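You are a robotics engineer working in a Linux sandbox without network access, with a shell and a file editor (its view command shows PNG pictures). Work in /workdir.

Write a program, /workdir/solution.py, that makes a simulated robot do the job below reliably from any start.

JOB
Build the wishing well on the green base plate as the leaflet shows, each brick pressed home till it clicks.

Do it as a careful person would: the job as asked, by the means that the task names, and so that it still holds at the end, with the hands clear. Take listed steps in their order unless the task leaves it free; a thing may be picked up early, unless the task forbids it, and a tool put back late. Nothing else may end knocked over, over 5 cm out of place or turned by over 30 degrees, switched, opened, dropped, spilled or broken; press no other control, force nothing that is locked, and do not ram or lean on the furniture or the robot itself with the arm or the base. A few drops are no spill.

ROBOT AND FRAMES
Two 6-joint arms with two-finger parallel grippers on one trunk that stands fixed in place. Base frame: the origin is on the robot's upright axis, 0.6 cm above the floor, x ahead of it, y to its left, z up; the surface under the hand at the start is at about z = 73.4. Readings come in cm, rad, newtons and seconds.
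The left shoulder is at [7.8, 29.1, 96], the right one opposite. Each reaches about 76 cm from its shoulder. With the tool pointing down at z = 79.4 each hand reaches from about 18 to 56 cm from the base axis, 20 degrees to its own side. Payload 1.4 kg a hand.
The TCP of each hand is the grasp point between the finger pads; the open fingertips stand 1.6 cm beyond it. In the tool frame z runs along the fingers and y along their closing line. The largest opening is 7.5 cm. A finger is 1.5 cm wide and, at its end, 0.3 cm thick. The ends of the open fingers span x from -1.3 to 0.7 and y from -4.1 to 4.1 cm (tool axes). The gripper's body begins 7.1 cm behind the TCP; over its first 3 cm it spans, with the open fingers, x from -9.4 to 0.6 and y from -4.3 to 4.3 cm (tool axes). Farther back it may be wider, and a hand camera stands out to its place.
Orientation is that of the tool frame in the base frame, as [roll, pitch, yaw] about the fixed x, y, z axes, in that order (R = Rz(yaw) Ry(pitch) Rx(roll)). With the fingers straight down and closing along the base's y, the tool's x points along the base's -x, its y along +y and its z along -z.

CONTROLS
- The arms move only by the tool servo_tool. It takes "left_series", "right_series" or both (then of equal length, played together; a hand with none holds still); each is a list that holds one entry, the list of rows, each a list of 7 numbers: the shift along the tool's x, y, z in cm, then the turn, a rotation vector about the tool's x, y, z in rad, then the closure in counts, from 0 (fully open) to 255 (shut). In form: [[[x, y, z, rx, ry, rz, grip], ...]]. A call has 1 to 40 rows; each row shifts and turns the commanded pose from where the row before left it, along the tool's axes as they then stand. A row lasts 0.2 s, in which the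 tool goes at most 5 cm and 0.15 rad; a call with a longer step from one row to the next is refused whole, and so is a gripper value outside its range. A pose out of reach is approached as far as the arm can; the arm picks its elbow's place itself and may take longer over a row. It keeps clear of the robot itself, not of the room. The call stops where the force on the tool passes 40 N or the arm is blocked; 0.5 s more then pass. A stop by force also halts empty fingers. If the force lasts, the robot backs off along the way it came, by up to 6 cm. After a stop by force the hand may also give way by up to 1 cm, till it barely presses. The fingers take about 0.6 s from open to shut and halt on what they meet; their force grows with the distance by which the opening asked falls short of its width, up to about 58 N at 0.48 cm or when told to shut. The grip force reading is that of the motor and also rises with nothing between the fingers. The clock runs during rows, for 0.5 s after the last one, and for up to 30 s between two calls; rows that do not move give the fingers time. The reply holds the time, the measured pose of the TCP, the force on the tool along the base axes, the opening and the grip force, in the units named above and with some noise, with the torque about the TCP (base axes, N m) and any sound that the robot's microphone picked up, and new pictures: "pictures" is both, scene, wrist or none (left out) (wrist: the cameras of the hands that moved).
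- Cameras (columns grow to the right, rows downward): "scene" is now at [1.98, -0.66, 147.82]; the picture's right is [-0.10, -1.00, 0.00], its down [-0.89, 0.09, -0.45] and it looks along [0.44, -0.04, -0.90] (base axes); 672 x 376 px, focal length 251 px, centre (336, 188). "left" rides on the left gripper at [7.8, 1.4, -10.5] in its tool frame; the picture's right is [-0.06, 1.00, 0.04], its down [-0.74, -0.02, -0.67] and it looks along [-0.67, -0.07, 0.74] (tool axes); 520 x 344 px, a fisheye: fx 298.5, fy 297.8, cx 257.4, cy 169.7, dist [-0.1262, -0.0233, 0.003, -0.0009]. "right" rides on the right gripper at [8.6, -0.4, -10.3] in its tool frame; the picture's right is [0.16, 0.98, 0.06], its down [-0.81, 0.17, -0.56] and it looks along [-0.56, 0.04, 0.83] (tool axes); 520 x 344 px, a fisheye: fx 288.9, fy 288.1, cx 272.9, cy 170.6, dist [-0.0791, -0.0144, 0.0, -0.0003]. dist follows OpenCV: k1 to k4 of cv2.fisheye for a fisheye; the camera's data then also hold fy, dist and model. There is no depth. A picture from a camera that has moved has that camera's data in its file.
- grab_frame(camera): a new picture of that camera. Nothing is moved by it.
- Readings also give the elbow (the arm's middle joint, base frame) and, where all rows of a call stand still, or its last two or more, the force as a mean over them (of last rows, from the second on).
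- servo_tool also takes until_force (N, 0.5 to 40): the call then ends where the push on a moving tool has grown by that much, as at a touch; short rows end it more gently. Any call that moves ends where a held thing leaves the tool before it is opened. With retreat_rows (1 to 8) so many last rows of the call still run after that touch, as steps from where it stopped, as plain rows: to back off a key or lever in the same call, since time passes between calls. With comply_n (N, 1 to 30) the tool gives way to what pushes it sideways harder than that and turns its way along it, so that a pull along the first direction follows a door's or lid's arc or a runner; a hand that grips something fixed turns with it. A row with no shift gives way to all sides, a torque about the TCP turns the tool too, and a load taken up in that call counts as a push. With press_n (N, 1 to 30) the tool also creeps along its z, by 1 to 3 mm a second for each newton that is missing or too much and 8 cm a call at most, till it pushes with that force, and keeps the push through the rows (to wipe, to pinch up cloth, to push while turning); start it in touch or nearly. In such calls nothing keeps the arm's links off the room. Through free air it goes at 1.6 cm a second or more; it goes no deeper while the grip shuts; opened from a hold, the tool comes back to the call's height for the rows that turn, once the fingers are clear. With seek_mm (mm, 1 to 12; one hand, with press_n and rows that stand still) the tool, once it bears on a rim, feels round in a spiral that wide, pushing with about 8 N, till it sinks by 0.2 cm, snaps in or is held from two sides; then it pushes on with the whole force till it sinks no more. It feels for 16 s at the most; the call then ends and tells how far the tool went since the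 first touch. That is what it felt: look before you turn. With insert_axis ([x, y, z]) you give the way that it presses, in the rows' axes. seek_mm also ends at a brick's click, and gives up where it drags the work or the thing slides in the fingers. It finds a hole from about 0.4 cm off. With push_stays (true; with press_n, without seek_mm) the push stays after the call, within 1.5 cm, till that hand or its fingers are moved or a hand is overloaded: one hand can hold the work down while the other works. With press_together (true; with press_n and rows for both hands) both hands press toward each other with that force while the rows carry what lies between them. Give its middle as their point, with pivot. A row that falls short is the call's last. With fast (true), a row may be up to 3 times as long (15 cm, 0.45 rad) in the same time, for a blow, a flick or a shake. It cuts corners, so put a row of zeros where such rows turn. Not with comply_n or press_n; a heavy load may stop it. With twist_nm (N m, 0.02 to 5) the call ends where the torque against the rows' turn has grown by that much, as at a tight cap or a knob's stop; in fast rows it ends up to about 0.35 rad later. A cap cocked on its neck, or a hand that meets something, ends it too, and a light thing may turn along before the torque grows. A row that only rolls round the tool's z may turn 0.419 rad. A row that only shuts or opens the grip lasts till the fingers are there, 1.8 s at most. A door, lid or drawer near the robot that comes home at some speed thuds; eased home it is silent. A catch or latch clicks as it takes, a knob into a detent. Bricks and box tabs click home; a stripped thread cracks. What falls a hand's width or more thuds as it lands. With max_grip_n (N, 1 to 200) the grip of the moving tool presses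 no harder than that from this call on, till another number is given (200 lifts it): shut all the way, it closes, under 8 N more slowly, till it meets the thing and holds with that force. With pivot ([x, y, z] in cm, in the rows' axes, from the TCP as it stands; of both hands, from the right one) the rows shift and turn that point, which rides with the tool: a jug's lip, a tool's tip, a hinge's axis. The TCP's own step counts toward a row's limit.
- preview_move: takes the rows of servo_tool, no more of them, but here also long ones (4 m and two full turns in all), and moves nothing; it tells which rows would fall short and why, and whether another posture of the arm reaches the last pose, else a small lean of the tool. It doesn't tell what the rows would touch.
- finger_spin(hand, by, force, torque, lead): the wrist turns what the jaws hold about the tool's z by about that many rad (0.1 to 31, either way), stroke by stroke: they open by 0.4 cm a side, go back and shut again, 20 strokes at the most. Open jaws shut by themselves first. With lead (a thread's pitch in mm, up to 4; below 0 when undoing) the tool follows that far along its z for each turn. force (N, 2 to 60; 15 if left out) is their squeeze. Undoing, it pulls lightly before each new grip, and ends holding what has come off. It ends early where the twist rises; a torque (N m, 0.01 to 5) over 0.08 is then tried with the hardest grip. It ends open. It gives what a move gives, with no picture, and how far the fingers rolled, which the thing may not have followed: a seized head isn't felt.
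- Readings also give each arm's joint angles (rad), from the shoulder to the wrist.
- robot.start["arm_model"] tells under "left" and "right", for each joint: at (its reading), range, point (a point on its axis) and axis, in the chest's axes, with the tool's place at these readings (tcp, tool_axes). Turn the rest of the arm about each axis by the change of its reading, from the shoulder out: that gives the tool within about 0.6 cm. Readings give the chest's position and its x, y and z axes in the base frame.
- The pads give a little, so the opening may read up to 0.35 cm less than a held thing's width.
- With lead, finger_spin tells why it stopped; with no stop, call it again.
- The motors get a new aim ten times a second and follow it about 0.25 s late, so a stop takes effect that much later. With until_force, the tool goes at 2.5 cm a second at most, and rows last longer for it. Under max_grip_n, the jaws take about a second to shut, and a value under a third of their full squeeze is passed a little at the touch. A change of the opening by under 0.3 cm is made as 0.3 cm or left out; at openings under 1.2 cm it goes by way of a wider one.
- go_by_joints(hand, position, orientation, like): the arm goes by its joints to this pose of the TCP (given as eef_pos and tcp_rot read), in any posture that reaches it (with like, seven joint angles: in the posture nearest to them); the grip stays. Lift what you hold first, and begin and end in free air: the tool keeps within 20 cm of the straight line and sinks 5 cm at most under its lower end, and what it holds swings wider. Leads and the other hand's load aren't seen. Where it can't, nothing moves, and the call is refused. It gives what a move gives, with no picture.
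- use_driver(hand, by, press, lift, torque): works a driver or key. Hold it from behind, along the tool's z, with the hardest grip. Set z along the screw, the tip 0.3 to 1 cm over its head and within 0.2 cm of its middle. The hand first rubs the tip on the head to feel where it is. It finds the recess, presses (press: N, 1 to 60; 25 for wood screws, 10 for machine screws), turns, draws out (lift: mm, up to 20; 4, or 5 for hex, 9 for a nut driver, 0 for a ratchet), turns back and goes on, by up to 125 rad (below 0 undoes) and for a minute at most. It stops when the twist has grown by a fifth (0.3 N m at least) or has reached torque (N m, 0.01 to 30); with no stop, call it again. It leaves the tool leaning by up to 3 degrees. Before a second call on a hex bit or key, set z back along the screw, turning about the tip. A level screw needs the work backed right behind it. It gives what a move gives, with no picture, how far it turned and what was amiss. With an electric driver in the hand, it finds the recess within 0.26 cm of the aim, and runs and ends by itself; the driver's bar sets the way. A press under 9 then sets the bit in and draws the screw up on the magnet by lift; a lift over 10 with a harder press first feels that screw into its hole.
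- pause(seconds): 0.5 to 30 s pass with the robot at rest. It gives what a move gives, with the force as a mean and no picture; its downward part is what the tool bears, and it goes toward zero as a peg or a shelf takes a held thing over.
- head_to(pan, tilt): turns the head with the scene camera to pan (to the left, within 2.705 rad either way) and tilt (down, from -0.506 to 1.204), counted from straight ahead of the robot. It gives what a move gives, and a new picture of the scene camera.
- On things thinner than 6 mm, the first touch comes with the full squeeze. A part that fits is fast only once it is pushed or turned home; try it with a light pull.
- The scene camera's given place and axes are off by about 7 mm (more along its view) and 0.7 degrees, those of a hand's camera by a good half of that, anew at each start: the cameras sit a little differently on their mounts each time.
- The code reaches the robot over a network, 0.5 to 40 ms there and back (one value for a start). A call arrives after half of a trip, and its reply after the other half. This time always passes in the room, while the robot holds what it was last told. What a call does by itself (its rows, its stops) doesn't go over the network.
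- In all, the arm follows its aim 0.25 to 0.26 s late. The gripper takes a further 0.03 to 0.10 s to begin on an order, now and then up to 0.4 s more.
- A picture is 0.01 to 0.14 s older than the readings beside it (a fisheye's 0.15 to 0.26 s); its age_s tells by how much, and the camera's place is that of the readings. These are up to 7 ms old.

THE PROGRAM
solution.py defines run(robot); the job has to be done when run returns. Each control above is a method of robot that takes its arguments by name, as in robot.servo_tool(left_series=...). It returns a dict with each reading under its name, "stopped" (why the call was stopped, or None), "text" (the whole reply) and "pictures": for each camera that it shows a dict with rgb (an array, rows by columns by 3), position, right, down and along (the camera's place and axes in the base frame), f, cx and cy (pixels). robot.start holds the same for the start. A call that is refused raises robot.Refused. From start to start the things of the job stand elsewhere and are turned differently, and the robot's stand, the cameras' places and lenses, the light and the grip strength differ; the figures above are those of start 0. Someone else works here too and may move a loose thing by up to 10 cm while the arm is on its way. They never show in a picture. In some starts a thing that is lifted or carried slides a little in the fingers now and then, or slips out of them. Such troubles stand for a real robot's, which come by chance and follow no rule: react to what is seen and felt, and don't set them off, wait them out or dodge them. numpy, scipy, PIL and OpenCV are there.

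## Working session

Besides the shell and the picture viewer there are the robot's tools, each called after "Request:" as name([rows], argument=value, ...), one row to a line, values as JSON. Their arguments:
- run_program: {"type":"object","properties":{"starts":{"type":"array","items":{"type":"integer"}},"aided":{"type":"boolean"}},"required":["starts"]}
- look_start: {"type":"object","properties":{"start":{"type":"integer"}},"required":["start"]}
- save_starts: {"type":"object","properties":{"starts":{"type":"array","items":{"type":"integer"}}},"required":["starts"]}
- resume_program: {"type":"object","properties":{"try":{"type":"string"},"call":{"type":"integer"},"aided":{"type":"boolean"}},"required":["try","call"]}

Start 0 reads:
time_s: 0.0
left_eef_pos: [29.11, 16.34, 98.03]
left_tcp_rot: [-3.136, 0.002, -3.141]
left_contact_force: [0.1, -1.0, -0.1]
left_torque: [0.02, 0.0, 0.0]
left_opening: 7.5
left_grasp_force: 0.0
left_joint angles: [0.457, 0.129, 0.0, 1.686, 1.323, 1.566, 0.457]
left_elbow: [10.79, 27.61, 122.2]
right_eef_pos: [31.4, -10.72, 95.34]
right_tcp_rot: [-3.14, -0.009, -3.138]
right_contact_force: [-0.1, -0.2, 0.0]
right_torque: [0.02, -0.01, 0.0]
right_opening: 7.5
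right_grasp_force: 0.0
right_joint angles: [0.572, 0.328, 0.0, 1.548, 1.272, 1.567, 0.569]
right_elbow: [14.79, -24.31, 121.02]
chest position: [-0.0, 0.0, 95.98]
chest axes: [[1.0, 0.0, 0.0], [0.0, 1.0, 0.0], [0.0, 0.0, 1.0]]
head pan, tilt: [-0.099, 1.11]
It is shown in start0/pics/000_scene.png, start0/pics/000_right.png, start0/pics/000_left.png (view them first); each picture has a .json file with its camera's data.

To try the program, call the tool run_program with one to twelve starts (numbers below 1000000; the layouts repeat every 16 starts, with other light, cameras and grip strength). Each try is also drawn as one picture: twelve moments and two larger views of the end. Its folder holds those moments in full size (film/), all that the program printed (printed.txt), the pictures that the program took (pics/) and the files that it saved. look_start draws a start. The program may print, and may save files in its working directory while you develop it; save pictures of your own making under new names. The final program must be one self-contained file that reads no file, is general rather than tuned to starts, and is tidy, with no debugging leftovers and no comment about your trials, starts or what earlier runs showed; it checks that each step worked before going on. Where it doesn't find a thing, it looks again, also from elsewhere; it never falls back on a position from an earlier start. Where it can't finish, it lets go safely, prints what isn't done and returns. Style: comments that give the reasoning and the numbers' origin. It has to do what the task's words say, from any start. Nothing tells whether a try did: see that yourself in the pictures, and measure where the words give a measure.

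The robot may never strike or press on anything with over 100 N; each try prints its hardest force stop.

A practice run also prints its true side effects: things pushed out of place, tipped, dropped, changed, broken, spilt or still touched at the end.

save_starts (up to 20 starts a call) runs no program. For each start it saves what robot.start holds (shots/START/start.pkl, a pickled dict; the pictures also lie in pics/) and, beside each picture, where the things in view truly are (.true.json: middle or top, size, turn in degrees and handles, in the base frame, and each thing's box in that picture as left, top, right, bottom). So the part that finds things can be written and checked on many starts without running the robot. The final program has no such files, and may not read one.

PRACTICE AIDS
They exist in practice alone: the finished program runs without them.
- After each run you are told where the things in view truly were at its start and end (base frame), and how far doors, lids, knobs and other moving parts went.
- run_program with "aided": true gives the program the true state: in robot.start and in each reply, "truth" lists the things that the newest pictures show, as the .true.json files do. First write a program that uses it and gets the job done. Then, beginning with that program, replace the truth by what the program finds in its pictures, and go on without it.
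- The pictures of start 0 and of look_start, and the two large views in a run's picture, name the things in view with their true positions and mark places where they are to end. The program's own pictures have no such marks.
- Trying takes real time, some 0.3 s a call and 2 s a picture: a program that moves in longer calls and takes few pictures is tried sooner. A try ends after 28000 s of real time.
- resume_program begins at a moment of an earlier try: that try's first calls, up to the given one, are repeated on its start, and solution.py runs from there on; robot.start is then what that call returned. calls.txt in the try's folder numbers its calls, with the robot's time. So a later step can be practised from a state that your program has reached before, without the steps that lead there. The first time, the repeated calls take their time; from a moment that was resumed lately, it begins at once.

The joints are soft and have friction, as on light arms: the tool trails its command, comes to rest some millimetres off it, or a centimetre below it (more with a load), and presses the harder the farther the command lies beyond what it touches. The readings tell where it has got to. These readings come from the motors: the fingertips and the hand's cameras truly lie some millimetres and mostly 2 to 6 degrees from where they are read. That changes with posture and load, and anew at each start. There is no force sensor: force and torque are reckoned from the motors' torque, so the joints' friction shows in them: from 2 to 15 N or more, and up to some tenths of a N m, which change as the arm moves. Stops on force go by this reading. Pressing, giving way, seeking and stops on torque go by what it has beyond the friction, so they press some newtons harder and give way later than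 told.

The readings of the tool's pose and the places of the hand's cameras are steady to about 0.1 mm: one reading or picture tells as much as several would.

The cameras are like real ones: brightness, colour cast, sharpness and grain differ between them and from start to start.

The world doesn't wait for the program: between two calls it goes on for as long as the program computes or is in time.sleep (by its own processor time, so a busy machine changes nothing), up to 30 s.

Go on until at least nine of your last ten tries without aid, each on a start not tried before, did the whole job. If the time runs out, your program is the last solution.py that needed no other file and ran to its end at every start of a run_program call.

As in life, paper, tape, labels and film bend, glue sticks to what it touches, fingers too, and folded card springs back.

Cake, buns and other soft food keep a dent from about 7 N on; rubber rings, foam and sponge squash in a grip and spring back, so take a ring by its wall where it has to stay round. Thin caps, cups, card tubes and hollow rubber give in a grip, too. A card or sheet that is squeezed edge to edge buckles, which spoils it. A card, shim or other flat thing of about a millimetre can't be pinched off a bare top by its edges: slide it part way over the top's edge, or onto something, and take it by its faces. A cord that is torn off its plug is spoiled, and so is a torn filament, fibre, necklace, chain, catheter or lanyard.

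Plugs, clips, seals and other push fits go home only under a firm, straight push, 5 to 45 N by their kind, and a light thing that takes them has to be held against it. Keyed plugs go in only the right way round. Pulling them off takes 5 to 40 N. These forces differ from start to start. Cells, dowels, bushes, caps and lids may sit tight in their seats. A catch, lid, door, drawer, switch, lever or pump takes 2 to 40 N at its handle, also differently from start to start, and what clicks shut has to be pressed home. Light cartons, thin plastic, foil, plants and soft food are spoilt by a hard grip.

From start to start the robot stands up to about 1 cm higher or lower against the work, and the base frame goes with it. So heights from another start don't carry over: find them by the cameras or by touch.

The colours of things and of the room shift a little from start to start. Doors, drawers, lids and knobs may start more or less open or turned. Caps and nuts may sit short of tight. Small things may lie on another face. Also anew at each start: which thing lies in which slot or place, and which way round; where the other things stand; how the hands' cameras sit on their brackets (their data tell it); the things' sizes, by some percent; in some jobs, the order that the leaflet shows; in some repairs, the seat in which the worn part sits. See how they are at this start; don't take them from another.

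```bash
cd /workdir; ls -laR . | head -50; cat start0/pics/*.json; nproc; python3 -c "import cv2, scipy, numpy; print(cv2.__version__, scipy.__version__, numpy.__version__)"
```

```text
.:
total 16
drwxr-xr-x  4 agent agent 4096 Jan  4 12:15 .
drwxr-xr-x 22 root  root  4096 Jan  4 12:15 ..
drwxr-xr-x  2 agent agent 4096 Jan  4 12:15 pics
drwxr-xr-x  3 agent agent 4096 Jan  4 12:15 start0

./pics:
total 8
drwxr-xr-x 2 agent agent 4096 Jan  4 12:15 .
drwxr-xr-x 4 agent agent 4096 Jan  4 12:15 ..

./start0:
total 12
drwxr-xr-x 3 agent agent 4096 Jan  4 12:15 .
drwxr-xr-x 4 agent agent 4096 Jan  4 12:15 ..
drwxr-xr-x 2 agent agent 4096 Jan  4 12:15 pics

./start0/pics:
total 1004
drwxr-xr-x 2 agent agent   4096 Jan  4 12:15 .
drwxr-xr-x 3 agent agent   4096 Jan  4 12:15 ..
-rw-r--r-- 1 agent agent    274 Jan  1  1970 000_left.json
-rw-r--r-- 1 agent agent 285118 Jan  1  1970 000_left.png
-rw-r--r-- 1 agent agent    273 Jan  1  1970 000_right.json
-rw-r--r-- 1 agent agent 299557 Jan  1  1970 000_right.png
-rw-r--r-- 1 agent agent    196 Jan  1  1970 000_scene.json
-rw-r--r-- 1 agent agent 417148 Jan  1  1970 000_scene.png
{"position": [21.31, 17.79, 108.49], "right": [0.0595, 0.9974, -0.0428], "down": [0.7381, -0.015, 0.6745], "along": [0.6722, -0.0717, -0.7369], "f": 298.5, "cx": 257.4, "cy": 169.7, "fy": 297.8, "dist": [-0.1262, -0.0233, 0.003, -0.0009], "model": "fisheye", "age_s": 0.181}{"position": [22.94, -11.11, 105.77], "right": [-0.1659, 0.9844, -0.0587], "down": [0.8159, 0.1704, 0.5525], "along": [0.5539, 0.0437, -0.8314], "f": 288.9, "cx": 272.9, "cy": 170.6, "fy": 288.1, "dist": [-0.0791, -0.0144, 0.0, -0.0003], "model": "fisheye", "age_s": 0.218}{"position": [1.98, -0.66, 147.82], "right": [-0.0993, -0.9951, 0.0], "down": [-0.8909, 0.0889, -0.4454], "along": [0.4432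, -0.0442, -0.8953], "f": 250.9, "cx": 336.0, "cy": 188.0, "age_s": 0.022}2
4.12.0 1.16.1 2.3.5
```

View /workdir/start0/pics/000_scene.png

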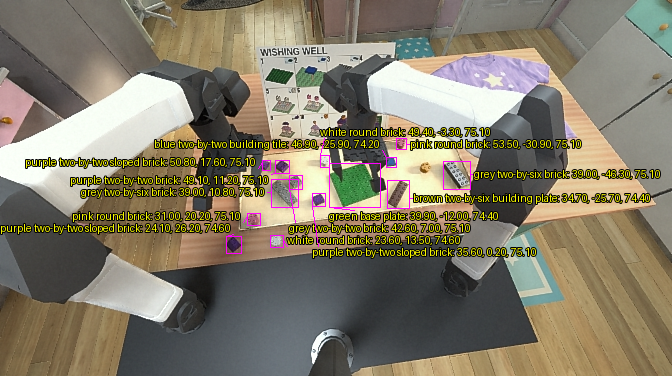

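View /workdir/start0/pics/000_right.png

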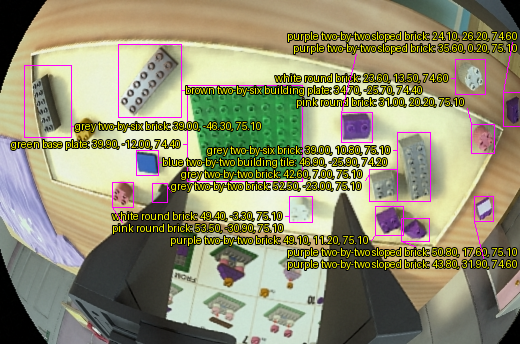

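View /workdir/start0/pics/000_left.png

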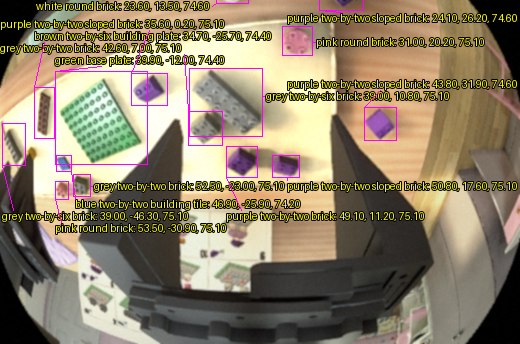

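Request:
save_starts(starts=[0,1,2,3,4,5,6,7,8,9,10,11,12,13,14,15])

```text
shots/0: start.pkl, pics/000_scene.true.json, pics/000_right.true.json, pics/000_left.true.json
shots/1: start.pkl, pics/000_scene.true.json, pics/000_right.true.json, pics/000_left.true.json
shots/2: start.pkl, pics/000_scene.true.json, pics/000_right.true.json, pics/000_left.true.json
shots/3: start.pkl, pics/000_scene.true.json, pics/000_right.true.json, pics/000_left.true.json
shots/4: start.pkl, pics/000_scene.true.json, pics/000_right.true.json, pics/000_left.true.json
shots/5: start.pkl, pics/000_scene.true.json, pics/000_right.true.json, pics/000_left.true.json
shots/6: start.pkl, pics/000_scene.true.json, pics/000_right.true.json, pics/000_left.true.json
shots/7: start.pkl, pics/000_scene.true.json, pics/000_right.true.json, pics/000_left.true.json
shots/8: start.pkl, pics/000_scene.true.json, pics/000_right.true.json, pics/000_left.true.json
shots/9: start.pkl, pics/000_scene.true.json, pics/000_right.true.json, pics/000_left.true.json
shots/10: start.pkl, pics/000_scene.true.json, pics/000_right.true.json, pics/000_left.true.json
shots/11: start.pkl, pics/000_scene.true.json, pics/000_right.true.json, pics/000_left.true.json
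shots/12: start.pkl, pics/000_scene.true.json, pics/000_right.true.json, pics/000_left.true.json
shots/13: start.pkl, pics/000_scene.true.json, pics/000_right.true.json, pics/000_left.true.json
shots/14: start.pkl, pics/000_scene.true.json, pics/000_right.true.json, pics/000_left.true.json
shots/15: start.pkl, pics/000_scene.true.json, pics/000_right.true.json, pics/000_left.true.json
```

```bash
cd /workdir; ls -la shots/0 shots/0/pics; cat shots/0/pics/000_scene.true.json; python3 -c "
import pickle
d=pickle.load(open('shots/0/start.pkl','rb'))
for k,v in d.items():
    if k=='pictures':
        for c,p in v.items(): print(c,{a:(b if a!='rgb' else b.shape) for a,b in p.items()})
    else: print(k,':',v)
"
```

```text
shots/0:
total 1808
drwxr-xr-x  3 agent agent    4096 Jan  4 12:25 .
drwxr-xr-x 18 agent agent    4096 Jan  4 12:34 ..
drwxr-xr-x  2 agent agent    4096 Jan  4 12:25 pics
-rw-r--r--  1 agent agent 1836199 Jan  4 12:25 start.pkl

shots/0/pics:
total 956
drwxr-xr-x 2 agent agent   4096 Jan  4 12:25 .
drwxr-xr-x 3 agent agent   4096 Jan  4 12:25 ..
-rw-r--r-- 1 agent agent    274 Jan  1  1970 000_left.json
-rw-r--r-- 1 agent agent 260284 Jan  1  1970 000_left.png
-rw-r--r-- 1 agent agent   2766 Jan  1  1970 000_left.true.json
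-rw-r--r-- 1 agent agent    273 Jan  1  1970 000_right.json
-rw-r--r-- 1 agent agent 274763 Jan  1  1970 000_right.png
-rw-r--r-- 1 agent agent   2808 Jan  1  1970 000_right.true.json
-rw-r--r-- 1 agent agent    196 Jan  1  1970 000_scene.json
-rw-r--r-- 1 agent agent 404350 Jan  1  1970 000_scene.png
-rw-r--r-- 1 agent agent   2758 Jan  1  1970 000_scene.true.json
{"time_s": 0.0, "things": [{"name": "green base plate", "centre": [39.9, -12.0, 74.4], "size": [12.8, 12.8, 1.1], "yaw": 104.0, "tilt": 0, "foot_top_z": [73.9, 75.0], "box": [329, 163, 380, 207]}, {"name": "blue two-by-two building tile", "centre": [46.9, -25.9, 74.2], "size": [3.2, 3.2, 0.6], "yaw": 93.0, "tilt": 0, "foot_top_z": [73.9, 74.5], "box": [386, 157, 396, 167]}, {"name": "grey two-by-six brick", "centre": [39.0, -46.3, 75.1], "size": [9.6, 3.2, 2.3], "yaw": 16.0, "tilt": 0, "foot_top_z": [73.9, 76.2], "box": [443, 161, 470, 189]}, {"name": "grey two-by-six brick", "centre": [39.0, 10.8, 75.1], "size": [9.6, 3.2, 2.3], "yaw": -143.0, "tilt": 0, "foot_top_z": [73.9, 76.2], "box": [271, 179, 298, 207]}, {"name": "grey two-by-two brick", "centre": [52.5, -23.0, 75.1], "size": [3.2, 3.2, 2.3], "yaw": 155.0, "tilt": 0, "foot_top_z": [73.9, 76.2]}, {"name": "grey two-by-two brick", "centre": [42.6, 7.0, 75.1], "size": [3.2, 3.2, 2.3], "yaw": 121.0, "tilt": 0, "foot_top_z": [73.9, 76.2], "box": [289, 175, 302, 189]}, {"name": "white round brick", "centre": [49.4, -3.3, 75.1], "size": [3.2, 3.2, 2.3], "yaw": -71.0, "tilt": 0, "foot_top_z": [73.9, 76.2], "box": [320, 155, 329, 167]}, {"name": "white round brick", "centre": [23.6, 13.5, 74.6], "size": [3.2, 3.2, 2.3], "yaw": 141.0, "tilt": 0, "foot_top_z": [73.4, 75.7], "box": [270, 235, 283, 247]}, {"name": "pink round brick", "centre": [53.5, -30.9, 75.1],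 "size": [3.2, 3.2, 2.3], "yaw": 161.0, "tilt": 0, "foot_top_z": [73.9, 76.2], "box": [396, 138, 406, 149]}, {"name": "pink round brick", "centre": [31.0, 20.2, 75.1], "size": [3.2, 3.2, 2.3], "yaw": 69.0, "tilt": 0, "foot_top_z": [73.9, 76.2], "box": [247, 213, 260, 225]}, {"name": "brown two-by-six building plate", "centre": [34.7, -25.7, 74.4], "size": [9.6, 3.2, 1.1], "yaw": 142.0, "tilt": 0, "foot_top_z": [73.9, 75.0], "box": [387, 180, 409, 208]}, {"name": "purple two-by-two brick", "centre": [49.1, 11.2, 75.1], "size": [3.2, 3.2, 2.3], "yaw": -43.0, "tilt": 0, "foot_top_z": [73.9, 76.2], "box": [275, 160, 289, 173]}, {"name": "purple two-by-two sloped brick", "centre": [35.6, 0.2, 75.1], "size": [3.2, 3.2, 2.3], "yaw": 19.0, "tilt": 0, "foot_top_z": [73.9, 76.2], "box": [312, 193, 325, 206]}, {"name": "purple two-by-two sloped brick", "centre": [50.8, 17.6, 75.1], "size": [3.2, 3.2, 2.3], "yaw": -24.0, "tilt": 0, "foot_top_z": [73.9, 76.2], "box": [262, 160, 270, 170]}, {"name": "purple two-by-two sloped brick", "centre": [24.1, 26.2, 74.6], "size": [3.2, 3.2, 2.3], "yaw": 130.0, "tilt": 0, "foot_top_z": [73.4, 75.7], "box": [226, 236, 241, 253]}, {"name": "purple two-by-two sloped brick", "centre": [43.8, 31.9, 74.6], "size": [3.2, 3.2, 2.3], "yaw": -135.0, "tilt": 0, "foot_top_z": [73.4, 75.7]}]}stopped : None
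text : time_s: 0.0
left_eef_pos: [29.11, 16.34, 98.03]
left_tcp_rot: [-3.136, 0.002, -3.141]
left_contact_force: [0.1, -1.0, -0.1]
left_torque: [0.02, 0.0, 0.0]
left_opening: 7.5
left_grasp_force: 0.0
left_joint angles: [0.457, 0.129, 0.0, 1.686, 1.323, 1.566, 0.457]
left_elbow: [10.79, 27.61, 122.2]
right_eef_pos: [31.4, -10.72, 95.34]
right_tcp_rot: [-3.14, -0.009, -3.138]
right_contact_force: [-0.1, -0.2, 0.0]
right_torque: [0.02, -0.01, 0.0]
right_opening: 7.5
right_grasp_force: 0.0
right_joint angles: [0.572, 0.328, 0.0, 1.548, 1.272, 1.567, 0.569]
right_elbow: [14.79, -24.31, 121.02]
chest position: [-0.0, 0.0, 95.98]
chest axes: [[1.0, 0.0, 0.0], [0.0, 1.0, 0.0], [0.0, 0.0, 1.0]]
head pan, tilt: [-0.099, 1.11]
time_s : 0.0
left_eef_pos : [29.11, 16.34, 98.03]
left_tcp_rot : [-3.136, 0.002, -3.141]
left_contact_force : [0.1, -1.0, -0.1]
left_torque : [0.02, 0.0, 0.0]
left_opening : 7.5
left_grasp_force : 0.0
left_joint angles : [0.457, 0.129, 0.0, 1.686, 1.323, 1.566, 0.457]
left_elbow : [10.79, 27.61, 122.2]
right_eef_pos : [31.4, -10.72, 95.34]
right_tcp_rot : [-3.14, -0.009, -3.138]
right_contact_force : [-0.1, -0.2, 0.0]
right_torque : [0.02, -0.01, 0.0]
right_opening : 7.5
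right_grasp_force : 0.0
right_joint angles : [0.572, 0.328, 0.0, 1.548, 1.272, 1.567, 0.569]
right_elbow : [14.79, -24.31, 121.02]
chest position : [-0.0, 0.0, 95.98]
chest axes : [[1.0, 0.0, 0.0], [0.0, 1.0, 0.0], [0.0, 0.0, 1.0]]
head pan, tilt : [-0.099, 1.11]
scene {'position': array([  1.98,  -0.66, 147.82]), 'right': array([-0.0993, -0.9951,  0.    ]), 'down': array([-0.8909,  0.0889, -0.4454]), 'along': array([ 0.4432, -0.0442, -0.8953]), 'f': 250.9, 'cx': 336.0, 'cy': 188.0, 'age_s': 0.022, 'rgb': (376, 672, 3)}
right {'position': array([ 22.94, -11.11, 105.77]), 'right': array([-0.1659,  0.9844, -0.0587]), 'down': array([0.8159, 0.1704, 0.5525]), 'along': array([ 0.5539,  0.0437, -0.8314]), 'f': 288.9, 'cx': 272.9, 'cy': 170.6, 'fy': 288.1, 'dist': array([-0.0791, -0.0144,  0.    , -0.0003]), 'model': 'fisheye', 'age_s': 0.218, 'rgb': (344, 520, 3)}
left {'position': array([ 21.31,  17.79, 108.49]), 'right': array([ 0.0595,  0.9974, -0.0428]), 'down': array([ 0.7381, -0.015 ,  0.6745]), 'along': array([ 0.6722, -0.0717, -0.7369]), 'f': 298.5, 'cx': 257.4, 'cy': 169.7, 'fy': 297.8, 'dist': array([-0.1262, -0.0233,  0.003 , -0.0009]), 'model': 'fisheye', 'age_s': 0.181, 'rgb': (344, 520, 3)}
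arm_model : {'left': {'at': [0.4578, 0.1295, 0.0, 1.68564, 1.32279, 1.56591, 0.4571], 'range': [[-2.58309, 3.01942], [-1.53589, 2.05949], [0.0, 0.0], [0.03491, 3.05433], [-1.53589, 1.53589], [0.03491, 3.10669], [-2.05949, 2.05949]], 'point': [[6.0, 30.0, -4.09], [7.79, 29.11, 0.0], [7.79, 29.11, 0.0], [10.85, 27.61, 26.18], [33.48, 16.46, 26.08], [37.05, 14.71, 18.69], [33.51, 16.43, 15.15]], 'axis': [[0.0, 0.0, -1.0], [0.4419, 0.897, 0.0], [0.0, 0.0, 0.0], [0.4419, 0.897, 0.0], [0.4419, 0.897, 0.0], [0.897, -0.4419, 0.0037], [-0.0011, 0.006, 1.0]], 'slides': [False, False, False, False, False, False, False], 'tcp': [29.12, 16.35, 2.04], 'tool_axes': [[-1.0, 0.0006, -0.0011], [0.0006, 1.0, -0.006], [0.0011, -0.006, -1.0]]}, 'right': {'at': [0.57264, 0.32812, 0.0, 1.54811, 1.27304, 1.56696, 0.56968], 'range': [[-2.58309, 3.01942], [-1.53589, 2.05949], [0.0, 0.0], [0.03491, 3.05433], [-1.53589, 1.53589], [0.03491, 3.10669], [-2.05949, 2.05949]], 'point': [[6.0, -30.0, -4.09], [7.68, -28.91, 0.0], [7.68, -28.91, 0.0], [14.83, -24.3, 24.99], [35.99, -10.67, 23.35], [39.26, -8.56, 15.92], [35.91, -10.7, 12.42]], 'axis': [[0.0, 0.0, 1.0], [-0.5418, 0.8405, 0.0], [0.0, 0.0, 0.0], [-0.5418, 0.8405, 0.0], [-0.5418, 0.8405, 0.0], [-0.8405, -0.5418, 0.0077], [-0.0085, -0.001, -1.0]], 'slides': [False, False, False, False, False, False, False], 'tcp': [31.4, -10.73, -0.65], 'tool_axes': [[-1.0, -0.0028, 0.0085], [-0.0028, 1.0, -0.0009], [-0.0085, -0.001, -1.0]]}}
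```

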